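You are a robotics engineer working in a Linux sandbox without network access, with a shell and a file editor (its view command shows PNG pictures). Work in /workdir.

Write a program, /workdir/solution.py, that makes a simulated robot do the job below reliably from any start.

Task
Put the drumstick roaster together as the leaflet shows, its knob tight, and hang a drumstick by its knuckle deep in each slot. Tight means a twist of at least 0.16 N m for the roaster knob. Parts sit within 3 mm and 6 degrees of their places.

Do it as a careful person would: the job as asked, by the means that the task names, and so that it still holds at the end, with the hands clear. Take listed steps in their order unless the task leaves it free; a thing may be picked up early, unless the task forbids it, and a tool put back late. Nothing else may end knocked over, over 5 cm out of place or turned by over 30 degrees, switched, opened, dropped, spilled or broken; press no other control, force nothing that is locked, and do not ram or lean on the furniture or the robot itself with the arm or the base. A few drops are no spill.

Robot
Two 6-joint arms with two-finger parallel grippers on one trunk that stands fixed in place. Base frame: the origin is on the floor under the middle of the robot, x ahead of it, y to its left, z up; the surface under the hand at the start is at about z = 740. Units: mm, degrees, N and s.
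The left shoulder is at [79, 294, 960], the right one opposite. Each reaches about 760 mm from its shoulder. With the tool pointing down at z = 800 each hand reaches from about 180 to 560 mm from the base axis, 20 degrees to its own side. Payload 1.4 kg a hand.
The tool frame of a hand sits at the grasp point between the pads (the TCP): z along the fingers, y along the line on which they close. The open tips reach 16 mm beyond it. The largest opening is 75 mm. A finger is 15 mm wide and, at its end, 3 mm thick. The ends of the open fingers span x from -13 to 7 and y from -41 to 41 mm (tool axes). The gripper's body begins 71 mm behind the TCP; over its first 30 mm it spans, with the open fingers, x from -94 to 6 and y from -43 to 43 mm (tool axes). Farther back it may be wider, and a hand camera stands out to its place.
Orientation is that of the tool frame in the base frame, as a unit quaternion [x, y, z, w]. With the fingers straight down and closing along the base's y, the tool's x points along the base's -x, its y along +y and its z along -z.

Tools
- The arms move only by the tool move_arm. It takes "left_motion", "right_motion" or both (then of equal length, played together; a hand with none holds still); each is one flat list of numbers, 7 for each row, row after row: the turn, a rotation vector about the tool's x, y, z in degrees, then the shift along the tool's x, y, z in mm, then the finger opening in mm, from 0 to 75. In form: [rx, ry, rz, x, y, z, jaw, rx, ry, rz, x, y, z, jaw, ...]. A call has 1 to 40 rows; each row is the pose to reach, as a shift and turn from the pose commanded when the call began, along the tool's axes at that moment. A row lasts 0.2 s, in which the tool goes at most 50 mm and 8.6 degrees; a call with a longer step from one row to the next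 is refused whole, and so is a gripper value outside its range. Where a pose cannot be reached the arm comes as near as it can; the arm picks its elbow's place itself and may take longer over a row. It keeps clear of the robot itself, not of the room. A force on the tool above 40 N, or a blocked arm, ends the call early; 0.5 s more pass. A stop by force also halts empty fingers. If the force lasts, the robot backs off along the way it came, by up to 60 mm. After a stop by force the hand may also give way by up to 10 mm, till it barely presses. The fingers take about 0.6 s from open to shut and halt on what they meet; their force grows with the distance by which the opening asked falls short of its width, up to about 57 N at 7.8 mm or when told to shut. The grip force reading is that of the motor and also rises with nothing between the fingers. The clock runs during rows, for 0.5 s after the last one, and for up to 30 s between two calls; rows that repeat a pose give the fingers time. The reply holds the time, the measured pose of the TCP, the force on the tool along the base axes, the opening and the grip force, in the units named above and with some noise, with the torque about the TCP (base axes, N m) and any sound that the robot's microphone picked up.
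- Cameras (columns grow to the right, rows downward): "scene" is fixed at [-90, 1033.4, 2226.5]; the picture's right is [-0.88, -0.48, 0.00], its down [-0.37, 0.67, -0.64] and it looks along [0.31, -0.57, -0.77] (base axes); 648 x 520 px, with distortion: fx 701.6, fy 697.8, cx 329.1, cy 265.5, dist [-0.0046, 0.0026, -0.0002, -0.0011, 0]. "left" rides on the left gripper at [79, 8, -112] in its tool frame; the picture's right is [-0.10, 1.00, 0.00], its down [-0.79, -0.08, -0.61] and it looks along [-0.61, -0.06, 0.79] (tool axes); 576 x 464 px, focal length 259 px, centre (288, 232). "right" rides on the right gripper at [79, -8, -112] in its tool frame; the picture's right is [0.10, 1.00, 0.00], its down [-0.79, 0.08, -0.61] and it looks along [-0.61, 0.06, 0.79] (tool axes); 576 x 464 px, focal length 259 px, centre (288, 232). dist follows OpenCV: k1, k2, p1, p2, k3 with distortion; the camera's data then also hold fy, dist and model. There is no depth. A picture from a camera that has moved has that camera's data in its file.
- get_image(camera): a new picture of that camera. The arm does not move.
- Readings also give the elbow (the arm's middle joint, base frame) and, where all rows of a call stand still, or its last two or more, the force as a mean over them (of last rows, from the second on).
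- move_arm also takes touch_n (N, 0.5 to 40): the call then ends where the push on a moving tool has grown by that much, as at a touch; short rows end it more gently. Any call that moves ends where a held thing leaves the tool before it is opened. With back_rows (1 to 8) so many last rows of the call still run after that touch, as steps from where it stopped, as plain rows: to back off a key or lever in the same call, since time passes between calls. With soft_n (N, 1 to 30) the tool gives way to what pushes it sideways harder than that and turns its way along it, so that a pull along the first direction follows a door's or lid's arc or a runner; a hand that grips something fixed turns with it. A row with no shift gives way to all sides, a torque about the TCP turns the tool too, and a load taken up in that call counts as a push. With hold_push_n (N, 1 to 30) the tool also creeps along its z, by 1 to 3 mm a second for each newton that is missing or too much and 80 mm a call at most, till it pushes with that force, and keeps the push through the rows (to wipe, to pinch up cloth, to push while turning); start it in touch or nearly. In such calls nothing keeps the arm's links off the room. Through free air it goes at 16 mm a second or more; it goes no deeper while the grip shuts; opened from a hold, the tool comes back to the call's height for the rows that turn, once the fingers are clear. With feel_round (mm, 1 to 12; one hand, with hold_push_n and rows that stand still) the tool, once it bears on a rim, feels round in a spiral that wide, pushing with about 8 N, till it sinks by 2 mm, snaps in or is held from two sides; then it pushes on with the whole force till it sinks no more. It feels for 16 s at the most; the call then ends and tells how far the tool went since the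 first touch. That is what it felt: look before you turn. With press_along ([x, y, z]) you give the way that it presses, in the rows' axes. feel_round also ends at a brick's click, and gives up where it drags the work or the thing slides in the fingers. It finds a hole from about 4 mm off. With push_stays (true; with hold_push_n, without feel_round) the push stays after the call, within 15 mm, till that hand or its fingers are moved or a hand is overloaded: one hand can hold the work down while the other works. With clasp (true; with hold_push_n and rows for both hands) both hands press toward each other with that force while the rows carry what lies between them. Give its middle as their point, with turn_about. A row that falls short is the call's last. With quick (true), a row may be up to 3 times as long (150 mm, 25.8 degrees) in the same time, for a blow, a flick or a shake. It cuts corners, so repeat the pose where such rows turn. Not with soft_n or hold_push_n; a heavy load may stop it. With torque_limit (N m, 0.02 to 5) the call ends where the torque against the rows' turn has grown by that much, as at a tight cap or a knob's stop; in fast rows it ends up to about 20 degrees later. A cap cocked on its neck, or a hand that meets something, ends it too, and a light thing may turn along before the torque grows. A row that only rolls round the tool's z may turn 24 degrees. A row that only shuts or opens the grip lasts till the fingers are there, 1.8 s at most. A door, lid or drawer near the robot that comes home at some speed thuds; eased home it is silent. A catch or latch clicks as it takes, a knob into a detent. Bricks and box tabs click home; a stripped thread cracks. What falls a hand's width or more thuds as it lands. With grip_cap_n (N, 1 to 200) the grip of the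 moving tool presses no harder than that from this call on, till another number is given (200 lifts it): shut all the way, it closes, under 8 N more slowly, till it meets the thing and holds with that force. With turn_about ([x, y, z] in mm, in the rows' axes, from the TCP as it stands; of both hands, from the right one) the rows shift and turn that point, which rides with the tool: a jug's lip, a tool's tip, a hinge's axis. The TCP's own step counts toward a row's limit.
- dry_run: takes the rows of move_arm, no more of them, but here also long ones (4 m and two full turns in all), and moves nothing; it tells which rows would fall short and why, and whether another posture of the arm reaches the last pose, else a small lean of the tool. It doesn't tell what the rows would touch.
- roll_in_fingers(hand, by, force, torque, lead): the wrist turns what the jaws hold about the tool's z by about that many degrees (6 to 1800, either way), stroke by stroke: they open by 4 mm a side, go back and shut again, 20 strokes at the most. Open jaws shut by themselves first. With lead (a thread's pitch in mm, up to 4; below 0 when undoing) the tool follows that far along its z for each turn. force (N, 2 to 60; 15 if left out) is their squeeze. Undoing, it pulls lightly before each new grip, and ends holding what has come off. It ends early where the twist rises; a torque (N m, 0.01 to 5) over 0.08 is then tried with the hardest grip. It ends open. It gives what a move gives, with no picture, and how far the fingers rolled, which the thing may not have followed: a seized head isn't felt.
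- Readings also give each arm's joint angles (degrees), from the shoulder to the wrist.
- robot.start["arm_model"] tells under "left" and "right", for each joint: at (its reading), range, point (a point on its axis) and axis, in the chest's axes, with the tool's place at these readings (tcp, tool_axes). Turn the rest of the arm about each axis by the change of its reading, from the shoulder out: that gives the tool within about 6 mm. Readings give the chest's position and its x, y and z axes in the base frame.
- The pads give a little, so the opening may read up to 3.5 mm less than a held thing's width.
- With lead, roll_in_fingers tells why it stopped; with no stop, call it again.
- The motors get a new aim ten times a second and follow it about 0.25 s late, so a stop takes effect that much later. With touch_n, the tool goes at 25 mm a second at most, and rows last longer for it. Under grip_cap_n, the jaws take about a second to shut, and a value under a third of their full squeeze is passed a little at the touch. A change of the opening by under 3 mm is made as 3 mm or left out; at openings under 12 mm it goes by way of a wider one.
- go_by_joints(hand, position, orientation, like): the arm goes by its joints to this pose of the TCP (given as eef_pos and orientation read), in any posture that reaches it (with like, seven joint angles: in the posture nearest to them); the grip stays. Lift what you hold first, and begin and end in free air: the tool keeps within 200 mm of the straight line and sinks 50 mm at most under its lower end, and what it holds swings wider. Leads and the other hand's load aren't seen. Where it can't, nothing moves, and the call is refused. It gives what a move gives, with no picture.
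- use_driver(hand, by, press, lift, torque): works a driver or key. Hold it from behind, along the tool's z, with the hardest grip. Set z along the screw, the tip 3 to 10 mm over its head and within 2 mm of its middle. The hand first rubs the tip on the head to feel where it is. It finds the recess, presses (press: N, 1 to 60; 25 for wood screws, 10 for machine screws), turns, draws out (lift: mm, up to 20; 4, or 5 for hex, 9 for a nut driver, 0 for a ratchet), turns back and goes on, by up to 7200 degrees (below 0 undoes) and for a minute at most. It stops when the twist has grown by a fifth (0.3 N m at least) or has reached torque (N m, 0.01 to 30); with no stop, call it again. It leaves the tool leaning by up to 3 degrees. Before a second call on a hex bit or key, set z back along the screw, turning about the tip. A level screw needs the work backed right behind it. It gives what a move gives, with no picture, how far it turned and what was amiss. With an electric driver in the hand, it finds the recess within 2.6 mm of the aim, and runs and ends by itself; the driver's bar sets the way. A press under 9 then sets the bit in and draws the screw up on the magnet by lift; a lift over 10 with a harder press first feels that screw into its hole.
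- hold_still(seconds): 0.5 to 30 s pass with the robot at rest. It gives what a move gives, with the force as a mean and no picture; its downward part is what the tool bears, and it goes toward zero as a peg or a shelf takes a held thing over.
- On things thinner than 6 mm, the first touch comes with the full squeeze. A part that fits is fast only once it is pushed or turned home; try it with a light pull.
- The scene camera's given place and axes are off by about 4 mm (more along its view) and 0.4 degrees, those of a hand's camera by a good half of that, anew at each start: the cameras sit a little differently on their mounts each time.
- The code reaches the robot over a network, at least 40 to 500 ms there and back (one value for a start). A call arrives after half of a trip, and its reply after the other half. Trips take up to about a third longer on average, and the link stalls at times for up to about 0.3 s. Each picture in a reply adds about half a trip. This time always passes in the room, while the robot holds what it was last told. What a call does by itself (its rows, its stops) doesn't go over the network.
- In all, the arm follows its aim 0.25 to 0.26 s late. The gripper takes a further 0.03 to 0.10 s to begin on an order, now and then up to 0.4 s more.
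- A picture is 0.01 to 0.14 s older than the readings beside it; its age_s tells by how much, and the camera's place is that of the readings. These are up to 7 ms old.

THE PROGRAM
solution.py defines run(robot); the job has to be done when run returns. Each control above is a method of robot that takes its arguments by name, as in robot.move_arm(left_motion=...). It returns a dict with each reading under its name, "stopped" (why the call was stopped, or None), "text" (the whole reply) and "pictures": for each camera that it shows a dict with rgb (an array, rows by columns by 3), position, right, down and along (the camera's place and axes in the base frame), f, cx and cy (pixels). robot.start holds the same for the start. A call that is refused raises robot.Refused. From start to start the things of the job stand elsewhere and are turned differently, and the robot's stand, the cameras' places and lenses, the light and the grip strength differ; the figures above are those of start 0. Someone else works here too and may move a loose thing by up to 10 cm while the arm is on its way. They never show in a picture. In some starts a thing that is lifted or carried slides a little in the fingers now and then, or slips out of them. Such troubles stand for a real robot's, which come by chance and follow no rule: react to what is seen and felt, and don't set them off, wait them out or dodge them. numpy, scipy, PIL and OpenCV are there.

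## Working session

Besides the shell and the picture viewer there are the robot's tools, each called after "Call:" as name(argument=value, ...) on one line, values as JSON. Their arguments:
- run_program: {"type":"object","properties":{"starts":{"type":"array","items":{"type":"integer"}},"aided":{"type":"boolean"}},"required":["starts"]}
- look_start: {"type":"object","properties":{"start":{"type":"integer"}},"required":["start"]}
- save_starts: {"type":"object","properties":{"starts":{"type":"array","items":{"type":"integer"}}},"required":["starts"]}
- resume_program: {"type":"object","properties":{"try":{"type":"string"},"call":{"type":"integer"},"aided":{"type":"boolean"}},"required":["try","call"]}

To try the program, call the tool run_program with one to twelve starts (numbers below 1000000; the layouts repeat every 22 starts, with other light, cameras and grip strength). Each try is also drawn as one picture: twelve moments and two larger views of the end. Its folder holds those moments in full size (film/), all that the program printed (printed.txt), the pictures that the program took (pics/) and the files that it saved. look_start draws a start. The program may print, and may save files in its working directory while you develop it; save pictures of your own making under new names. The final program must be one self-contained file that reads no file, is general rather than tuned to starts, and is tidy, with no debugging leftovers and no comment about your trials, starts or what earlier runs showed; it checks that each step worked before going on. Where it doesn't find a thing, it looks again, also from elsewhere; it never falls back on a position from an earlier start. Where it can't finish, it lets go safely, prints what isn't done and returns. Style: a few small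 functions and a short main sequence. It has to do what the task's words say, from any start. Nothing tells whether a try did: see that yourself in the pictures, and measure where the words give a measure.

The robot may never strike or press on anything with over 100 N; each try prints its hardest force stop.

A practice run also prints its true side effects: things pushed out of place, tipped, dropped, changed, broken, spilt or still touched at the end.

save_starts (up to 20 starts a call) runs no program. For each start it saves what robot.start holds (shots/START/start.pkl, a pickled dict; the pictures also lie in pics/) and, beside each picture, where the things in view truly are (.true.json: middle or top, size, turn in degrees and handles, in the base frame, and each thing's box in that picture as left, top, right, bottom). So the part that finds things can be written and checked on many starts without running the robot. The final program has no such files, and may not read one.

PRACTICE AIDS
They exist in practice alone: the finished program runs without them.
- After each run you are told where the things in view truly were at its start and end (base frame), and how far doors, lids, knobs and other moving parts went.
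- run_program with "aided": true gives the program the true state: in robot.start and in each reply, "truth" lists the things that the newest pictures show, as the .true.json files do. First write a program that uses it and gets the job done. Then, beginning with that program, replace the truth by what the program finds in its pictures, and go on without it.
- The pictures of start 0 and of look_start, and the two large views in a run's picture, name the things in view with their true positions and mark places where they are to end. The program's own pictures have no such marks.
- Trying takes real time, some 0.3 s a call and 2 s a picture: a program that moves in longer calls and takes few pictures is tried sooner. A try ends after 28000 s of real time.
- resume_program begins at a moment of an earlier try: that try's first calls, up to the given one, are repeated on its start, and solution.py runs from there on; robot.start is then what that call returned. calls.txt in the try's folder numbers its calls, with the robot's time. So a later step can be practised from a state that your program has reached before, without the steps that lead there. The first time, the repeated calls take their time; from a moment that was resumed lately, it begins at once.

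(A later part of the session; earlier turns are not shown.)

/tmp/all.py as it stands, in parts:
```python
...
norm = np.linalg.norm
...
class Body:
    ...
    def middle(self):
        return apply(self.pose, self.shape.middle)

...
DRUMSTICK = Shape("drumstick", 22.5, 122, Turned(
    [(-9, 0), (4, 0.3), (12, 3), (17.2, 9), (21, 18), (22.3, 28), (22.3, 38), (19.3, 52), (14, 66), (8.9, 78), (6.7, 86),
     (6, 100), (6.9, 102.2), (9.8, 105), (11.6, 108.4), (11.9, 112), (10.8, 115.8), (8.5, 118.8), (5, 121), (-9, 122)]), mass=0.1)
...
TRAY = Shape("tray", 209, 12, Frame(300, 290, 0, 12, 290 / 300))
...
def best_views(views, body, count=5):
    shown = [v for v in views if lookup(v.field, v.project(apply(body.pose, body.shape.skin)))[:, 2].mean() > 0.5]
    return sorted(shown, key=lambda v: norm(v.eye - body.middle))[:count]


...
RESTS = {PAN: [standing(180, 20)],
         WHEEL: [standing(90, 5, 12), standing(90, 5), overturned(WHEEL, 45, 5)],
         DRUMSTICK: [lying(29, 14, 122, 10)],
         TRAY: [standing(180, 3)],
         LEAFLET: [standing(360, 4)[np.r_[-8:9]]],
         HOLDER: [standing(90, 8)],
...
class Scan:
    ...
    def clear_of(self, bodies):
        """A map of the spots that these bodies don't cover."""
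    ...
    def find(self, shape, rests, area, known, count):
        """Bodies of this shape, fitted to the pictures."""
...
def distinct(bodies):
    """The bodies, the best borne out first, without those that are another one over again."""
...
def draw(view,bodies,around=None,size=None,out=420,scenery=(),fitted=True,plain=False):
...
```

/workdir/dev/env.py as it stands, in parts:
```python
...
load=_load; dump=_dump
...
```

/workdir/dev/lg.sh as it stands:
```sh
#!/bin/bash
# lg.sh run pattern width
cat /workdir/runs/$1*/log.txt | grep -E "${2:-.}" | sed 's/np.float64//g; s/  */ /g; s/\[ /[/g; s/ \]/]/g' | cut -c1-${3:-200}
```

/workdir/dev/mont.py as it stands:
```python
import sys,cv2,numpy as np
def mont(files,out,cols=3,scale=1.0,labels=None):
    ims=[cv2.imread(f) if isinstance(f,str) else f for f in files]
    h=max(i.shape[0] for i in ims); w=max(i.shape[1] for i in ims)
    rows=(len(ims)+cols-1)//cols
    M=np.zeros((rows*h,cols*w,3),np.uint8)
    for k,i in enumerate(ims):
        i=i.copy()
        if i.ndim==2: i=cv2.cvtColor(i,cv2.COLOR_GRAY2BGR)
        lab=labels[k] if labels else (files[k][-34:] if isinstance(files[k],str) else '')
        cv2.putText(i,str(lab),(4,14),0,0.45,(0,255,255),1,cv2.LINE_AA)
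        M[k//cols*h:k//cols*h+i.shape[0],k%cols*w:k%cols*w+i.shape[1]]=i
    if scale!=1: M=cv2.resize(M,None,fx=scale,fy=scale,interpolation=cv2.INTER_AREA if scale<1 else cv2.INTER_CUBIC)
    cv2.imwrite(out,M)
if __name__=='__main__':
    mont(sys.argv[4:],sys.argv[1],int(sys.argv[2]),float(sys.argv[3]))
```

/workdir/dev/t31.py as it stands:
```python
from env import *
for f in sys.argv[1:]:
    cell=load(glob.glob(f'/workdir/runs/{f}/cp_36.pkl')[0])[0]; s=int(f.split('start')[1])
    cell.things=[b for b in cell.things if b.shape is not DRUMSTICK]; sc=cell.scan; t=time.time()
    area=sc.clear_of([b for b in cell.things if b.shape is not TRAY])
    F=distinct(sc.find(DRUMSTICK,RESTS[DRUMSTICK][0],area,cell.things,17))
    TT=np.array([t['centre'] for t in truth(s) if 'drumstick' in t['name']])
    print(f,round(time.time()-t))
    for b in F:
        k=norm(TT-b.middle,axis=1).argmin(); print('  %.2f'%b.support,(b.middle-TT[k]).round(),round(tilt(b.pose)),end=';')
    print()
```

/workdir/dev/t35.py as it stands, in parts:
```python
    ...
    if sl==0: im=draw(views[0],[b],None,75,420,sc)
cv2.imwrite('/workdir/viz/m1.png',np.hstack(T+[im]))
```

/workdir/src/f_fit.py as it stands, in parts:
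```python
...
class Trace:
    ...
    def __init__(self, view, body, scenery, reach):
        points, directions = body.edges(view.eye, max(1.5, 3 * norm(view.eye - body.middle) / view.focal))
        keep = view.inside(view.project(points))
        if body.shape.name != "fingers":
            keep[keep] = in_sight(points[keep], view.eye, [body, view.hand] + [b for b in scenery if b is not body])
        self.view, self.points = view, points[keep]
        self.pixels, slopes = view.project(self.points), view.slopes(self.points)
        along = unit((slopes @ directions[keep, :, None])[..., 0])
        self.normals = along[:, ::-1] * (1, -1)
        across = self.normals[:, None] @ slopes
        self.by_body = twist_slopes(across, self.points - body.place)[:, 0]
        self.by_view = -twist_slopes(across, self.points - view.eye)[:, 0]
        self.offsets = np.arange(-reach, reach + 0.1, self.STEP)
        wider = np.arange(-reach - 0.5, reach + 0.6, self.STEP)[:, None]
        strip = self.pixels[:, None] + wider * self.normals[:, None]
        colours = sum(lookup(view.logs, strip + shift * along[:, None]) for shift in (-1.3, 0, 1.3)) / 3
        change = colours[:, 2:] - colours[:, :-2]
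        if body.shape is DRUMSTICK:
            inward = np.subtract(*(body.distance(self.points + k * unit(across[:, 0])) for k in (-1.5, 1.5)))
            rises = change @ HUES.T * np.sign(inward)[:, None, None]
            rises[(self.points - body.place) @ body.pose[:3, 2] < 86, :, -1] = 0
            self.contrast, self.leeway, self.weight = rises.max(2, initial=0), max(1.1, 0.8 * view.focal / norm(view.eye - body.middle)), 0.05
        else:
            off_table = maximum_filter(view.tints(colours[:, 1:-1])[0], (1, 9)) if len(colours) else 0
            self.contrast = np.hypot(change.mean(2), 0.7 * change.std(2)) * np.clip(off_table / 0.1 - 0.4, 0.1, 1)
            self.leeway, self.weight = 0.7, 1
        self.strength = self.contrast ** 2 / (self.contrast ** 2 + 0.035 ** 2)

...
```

```bash
cd /workdir/dev; python - <<'E'
import re
p='/workdir/src/f_fit.py'; s=open(p).read()
s=s.replace("""            self.contrast, self.leeway, self.weight = rises.max(2, initial=0), max(1.1, 0.8 * view.focal / norm(view.eye - body.middle)), 0.05
""","""            self.contrast, fineness = rises.max(2, initial=0), view.focal / norm(view.eye - body.middle)
            self.leeway, self.weight = max(1.1, 0.8 * fineness), min(0.2 / fineness ** 2, 1)
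""")
open(p,'w').write(s)
E
python t31.py 021_start1 021_start4 021_start7 013_start13
cat > t36.py <<'E'
from env import *
f='021_start4'
cell=load(glob.glob(f'/workdir/runs/{f}/cp_36.pkl')[0])[0]; s=int(f.split('start')[1])
cell.things=[b for b in cell.things if b.shape is not DRUMSTICK]; sc=cell.scan; t=time.time()
area=sc.clear_of([b for b in cell.things if b.shape is not TRAY])
F=distinct(sc.find(DRUMSTICK,RESTS[DRUMSTICK][0],area,cell.things,17))
b=F[-1]; print(b.middle,b.support,[x.middle.round() for x in F])
vs=best_views(sc.views,b); print([norm(v.eye-b.middle).round() for v in vs])
cv2.imwrite('/workdir/viz/m1.png',np.hstack([draw(v,[b],None,110,380,cell.things,fitted=False) for v in vs]))
E
python t36.py
```

```text
021_start1 5
  0.72 [-3. -9. -0.] 97;  0.69 [-5. -5. -0.] 96;  0.69 [-2. -4.  0.] 98;  0.69 [-6. -6. -0.] 99;  0.67 [-5. -3. -0.] 98;  0.66 [-6. -8. -1.] 97;  0.66 [-4. -7. -1.] 96;  0.62 [-3. -5. -1.] 96;  0.39 [  2. -61.  -0.] 100;
021_start4 4
  0.75 [  7. -12.  -0.] 97;  0.75 [  8. -13.   3.] 93;  0.71 [  9. -13.   2.] 101;  0.67 [  5. -10.   2.] 100;  0.66 [  5. -10.   2.] 98;  0.66 [  5. -12.   2.] 94;  0.62 [ 9. -8.  2.] 97;  0.41 [ -5. -12.  -2.] 93;
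021_start7 4
  0.69 [  8. -11.  -1.] 97;  0.68 [  5. -17.  -5.] 93;  0.68 [  3. -20.  -2.] 98;  0.68 [  6. -18.   0.] 98;  0.67 [  8. -17.  -1.] 99;  0.67 [  2. -12.  -1.] 96;  0.60 [  8. -13.  -0.] 95;  0.59 [  2. -11.   1.] 98;  0.41 [ 20. -65.  -1.] 100;
013_start13 5
  0.75 [ 7. -8. -0.] 99;  0.72 [11. -8. -3.] 97;  0.68 [ 9. -7. -2.] 96;  0.67 [10. -7. -0.] 98;  0.67 [ 8. -5. -1.] 98;  0.67 [ 8. -9. -0.] 98;  0.66 [  7. -10.  -1.] 98;  0.64 [11. -6. -1.] 96;
[519.6  321.74 763.92] 0.621274293167544 [array([674., 200., 762.]), array([650., 339., 765.]), array([586., 328., 764.]), array([453., 310., 765.]), array([472., 169., 764.]), array([605., 189., 764.]), array([539., 181., 764.]), array([520., 322., 764.])]
[np.float64(353.0), np.float64(424.0), np.float64(460.0), np.float64(480.0), np.float64(570.0)]
```

View /workdir/viz/m1.png

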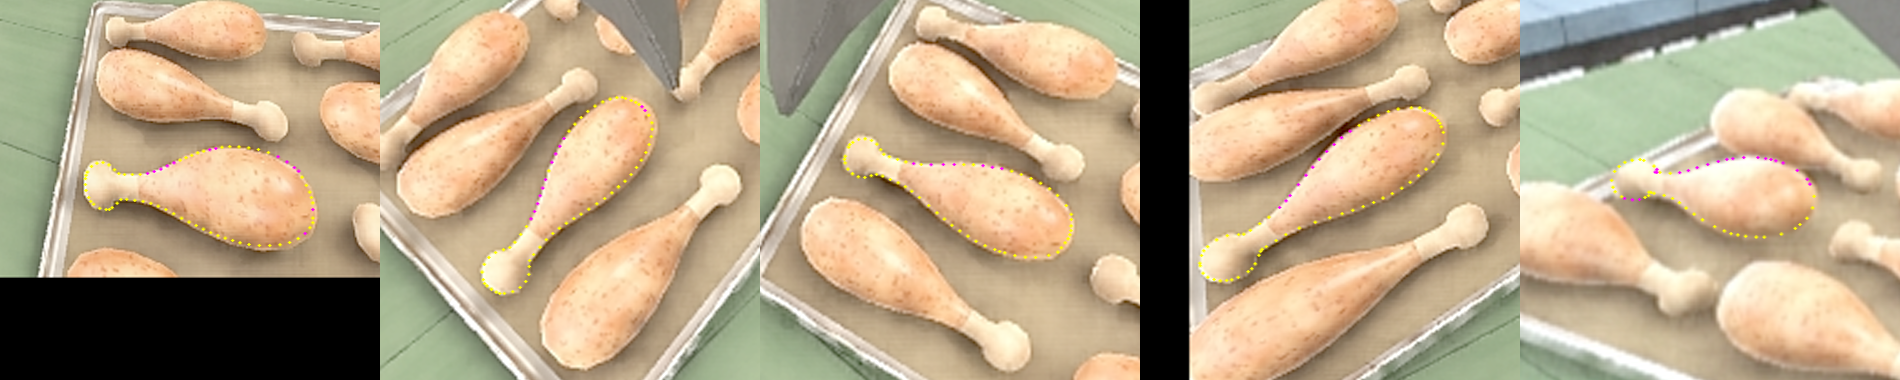

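```bash
cd /workdir; grep -h -E "STOP|SOUND" runs/*/log.txt | cut -c1-260 | sed 's/^\[[^]]*\]//' | sort | uniq -c | sort -rn | head -12; dev/lg.sh 027_start4 'stroke|true|both' 200 | tail -22; dev/lg.sh 021_start 'SEAT|PLAN|drop' 150 | head -50
```

```text
      1  stroke 25 36.8 22.6 [ 0.05 -0.04  0.  ] [-0.02  0.05  0.01] at 1 lag [-0.24  0.29 -0.39  0.01 -0.12 -4.38] STOP
      1  stroke 12 36.8 9.2 [ 0.02 -0.03 -0.01] [ 0.03  0.05 -0.02] at 1 lag [-0.08  1.12 -2.17 -0.04 -0.1   2.77] STOP
      1  STOP stopped in row 6 (right hand): the torque grew by the amount asked; the commanded pose is now the measured one []
      1  STOP stopped in row 3 (right hand): the torque grew by the amount asked; the commanded pose is now the measured one []
      1  STOP stopped in row 20 (left hand): the held thing left the tool; the commanded pose is now the measured one []
      1  STOP stopped in row 17 (right hand): the held thing left the tool; the commanded pose is now the measured one []
      1  STOP stopped in row 17 (left hand): the held thing left the tool; the commanded pose is now the measured one []
[255 500s 1c] both [(' knob', 0.63, 169), ('wheel', 0.58, 965)] [0.97 -0.84 -1.11 -0.2 0.07 0.] [-0.45 -0.91 0.63 0.21 0.18 -0.06] view [0.07 1.72 0.65]
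[255 500s 1c] true: knob [423.0, -137.0, 936.0] err [-4.03 -8.72 2.63] tilt 0/0.5 yaw -154/33 | wheel [423.0, -137.0, 906.0] err [-5.11 -9.13 3.61] tilt 0/0.3 yaw -85/3
[259 518s 1c] stroke 12 37.6 12.8 [0. -0.03 -0.01] [-0.02 0.03 0.03] at 18 lag [0.29 -2.47 0.67 -0.87 -0.1 0.74] 
[262 526s 1c] true: knob [423.0, -137.0, 936.0] err [-4.03 -8.72 2.63] tilt 0/0.5 yaw 26/33 | wheel [422.0, -137.0, 906.0] err [-4.11 -9.13 3.61] tilt 0/0.3 yaw -94/3
[265 539s 2c] stroke 12 37.6 10.3 [-0.03 0.05 -0.01] [0. 0.06 0.04] at 18 lag [0.3 -2.07 0.77 -0.87 -0.12 0.49] 
[270 561s 2c] stroke 12 37.4 13.3 [0. -0.04 0.02] [0.02 0.08 0.05] at 18 lag [0.29 -1.97 0.75 -0.68 -0.23 0.66] 
[275 582s 2c] stroke 12 37.6 10.1 [0.01 -0.08 0.] [-0.04 0.01 0.05] at 18 lag [0.67 -2.67 0.15 -0.77 -0.2 0.34] 
[278 590s 2c] true: knob [423.0, -137.0, 934.0] err [-4.03 -8.72 4.63] tilt 0/0.5 yaw -152/33 | wheel [423.0, -137.0, 906.0] err [-5.11 -9.13 3.61] tilt 0/0.3 yaw -96/3
[281 603s 2c] stroke 12 37.4 13.2 [0.01 -0.06 0.02] [-0.04 0.12 0.04] at 18 lag [0.69 -2.37 1.83 -0.64 -0.4 0.52] 
[287 625s 2c] stroke 12 37.4 9.8 [-0.01 -0.07 -0.03] [-0.01 0.03 0.05] at 18 lag [0.76 -1.88 -1.66 -0.32 0.05 0.23] 
[292 646s 2c] stroke 12 37.4 10.1 [0.03 0. -0.04] [-0.02 0. 0.03] at 18 lag [0.77 -2.08 -0.36 -0.38 -0.03 0.39] 
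[295 654s 2c] true: knob [423.0, -137.0, 932.0] err [-4.03 -8.72 6.63] tilt 0/0.5 yaw 32/33 | wheel [423.0, -137.0, 906.0] err [-5.11 -9.13 3.61] tilt 0/0.3 yaw -97/3
[298 667s 2c] stroke 12 37.2 9.2 [-0.04 0.07 0.] [-0.05 0.05 0.03] at 18 lag [0.8 -1.58 0.23 -0.46 -0.14 0.34] 
[303 686s 2c] stroke 12 37.2 9.3 [-0.07 0.08 0.02] [-0.05 0.07 0.06] at 18 lag [0.67 -1.98 -1.06 -0.38 -0.07 -0.02] 
[308 707s 2c] stroke 12 37.0 10.4 [-0.01 0.03 -0.02] [0.02 0.04 0.06] at 18 lag [1.33 -2.69 -1.97 -0.37 -0.05 0.14] 
[311 715s 2c] true: knob [423.0, -137.0, 930.0] err [-4.03 -8.72 8.63] tilt 0/0.5 yaw -144/33 | wheel [423.0, -137.0, 906.0] err [-5.11 -9.13 3.61] tilt 0/0.3 yaw -96/3
[314 730s 3c] stroke 12 37.0 9.8 [0.05 -0.05 0.01] [0. 0.03 0.05] at 18 lag [0.85 -2.58 -1.55 -0.47 -0. -0.03] 
[320 755s 3c] stroke 12 36.8 9.1 [0.02 -0.08 -0.01] [-0.03 0.11 0.09] at 18 lag [0.32 -1.18 -0.24 -0.65 0.02 0.64] 
[326 770s 3c] stroke 12 36.8 9.2 [0.02 -0.03 -0.01] [0.03 0.05 -0.02] at 1 lag [-0.08 1.12 -2.17 -0.04 -0.1 2.77] STOP
[329 774s 3c] true: knob [423.0, -137.0, 929.0] err [-4.03 -8.72 9.63] tilt 0/0.5 yaw -149/33 | wheel [423.0, -137.0, 906.0] err [-5.11 -9.13 3.61] tilt 0/0.3 yaw -95/3
[332 780s 3c] stroke 25 36.8 22.6 [0.05 -0.04 0.] [-0.02 0.05 0.01] at 1 lag [-0.24 0.29 -0.39 0.01 -0.12 -4.38] STOP
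[335 783s 3c] true: knob [423.0, -137.0, 929.0] err [-4.03 -8.72 9.63] tilt 0/0.5 yaw -160/33 | wheel [423.0, -137.0, 906.0] err [-5.11 -9.13 3.61] tilt 0/0.3 yaw -97/3
[36 73s 69c] PLAN roaster post right 1.24 pitch 37.52 None
[50 127s 69c] drop 0.0
[69 166s 71c] SEAT [0.45 -0. 0.39 0.16 -0.2 -2.06]
[69 166s 73c] PLAN smoke cup right 3.36 pitch -29.98 None
[82 197s 74c] drop 20.0
[100 235s 76c] SEAT [-0.75 1.2 -0.68 0.38 0.43 -0.69]
[100 235s 78c] PLAN smoke cup lid right 2.94 pitch 37.93 None
[113 262s 78c] drop 30.0
[132 301s 80c] SEAT [-0.01 0.89 0.71 -0.21 -0.33 0.46]
[132 301s 81c] PLAN spacer tube right 1.44 pitch 22.76 None
[145 329s 82c] drop 0.0
[162 360s 84c] SEAT [-0.84 0.34 1.13 -0.3 1.61 -0.01]
[162 360s 84c] PLAN slotted wheel right 1.53 pitch 21.75 None
[175 385s 85c] drop -0.0
[193 420s 88c] SEAT [-2.42 -0.22 2.19 -0.09 -0.53 0.4]
[36 66s 66c] PLAN roaster post right 1.2 pitch 29.96 None
[49 117s 66c] drop 0.0
[70 158s 69c] SEAT [0.6 -0.45 0.31 0.29 -0.34 0.23]
[70 158s 70c] PLAN smoke cup right 3.73 pitch 45.3 None
[83 185s 72c] drop 50.0
[102 221s 73c] SEAT [-0.92 1.12 -0.55 0.49 0.34 -0.24]
[102 221s 74c] PLAN smoke cup lid right 3.16 pitch 22.77 None
[116 244s 75c] drop 40.0
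[134 274s 76c] SEAT [0.8 1.02 0.27 -0.41 -0.83 0.67]
[134 274s 78c] PLAN spacer tube right 1.54 pitch 30.25 None
[147 300s 78c] drop 0.0
[166 333s 80c] SEAT [0.98 0.48 1.03 -0.23 0.22 -0.51]
[166 333s 80c] PLAN slotted wheel right 1.68 pitch 29.82 None
[181 363s 81c] drop 0.0
[200 395s 83c] SEAT [0.37 -0.23 1.28 -0.25 0.47 0.08]
[36 72s 88c] PLAN roaster post right 1.17 pitch 14.72 None
[49 127s 89c] drop -0.0
[69 168s 91c] SEAT [0.37 -0.36 0.54 0.03 -0.23 -0.27]
[69 168s 93c] PLAN smoke cup right 3.45 pitch -29.69 None
[83 199s 93c] drop 20.0
[103 239s 95c] SEAT [0.41 1.73 -1.99 -0.72 0.09 -0.01]
[103 239s 96c] PLAN smoke cup lid right 2.97 pitch 22.73 None
[117 269s 97c] drop 40.0
[137 318s 99c] SEAT [0.2 0.68 0.85 -0.37 -1.06 1.84]
[137 318s 100c] PLAN spacer tube right 1.61 pitch 22.68 None
[150 346s 101c] drop 0.0
[167 378s 102c] SEAT [0.49 -0.58 -0.98 -0.41 0.02 -0.27]
[167 378s 102c] PLAN slotted wheel right 1.58 pitch 22.24 None
[180 403s 103c] drop 0.0
[198 436s 106c] SEAT [-1.18 0.33 1.33 -0.13 0.03 0.36]
```

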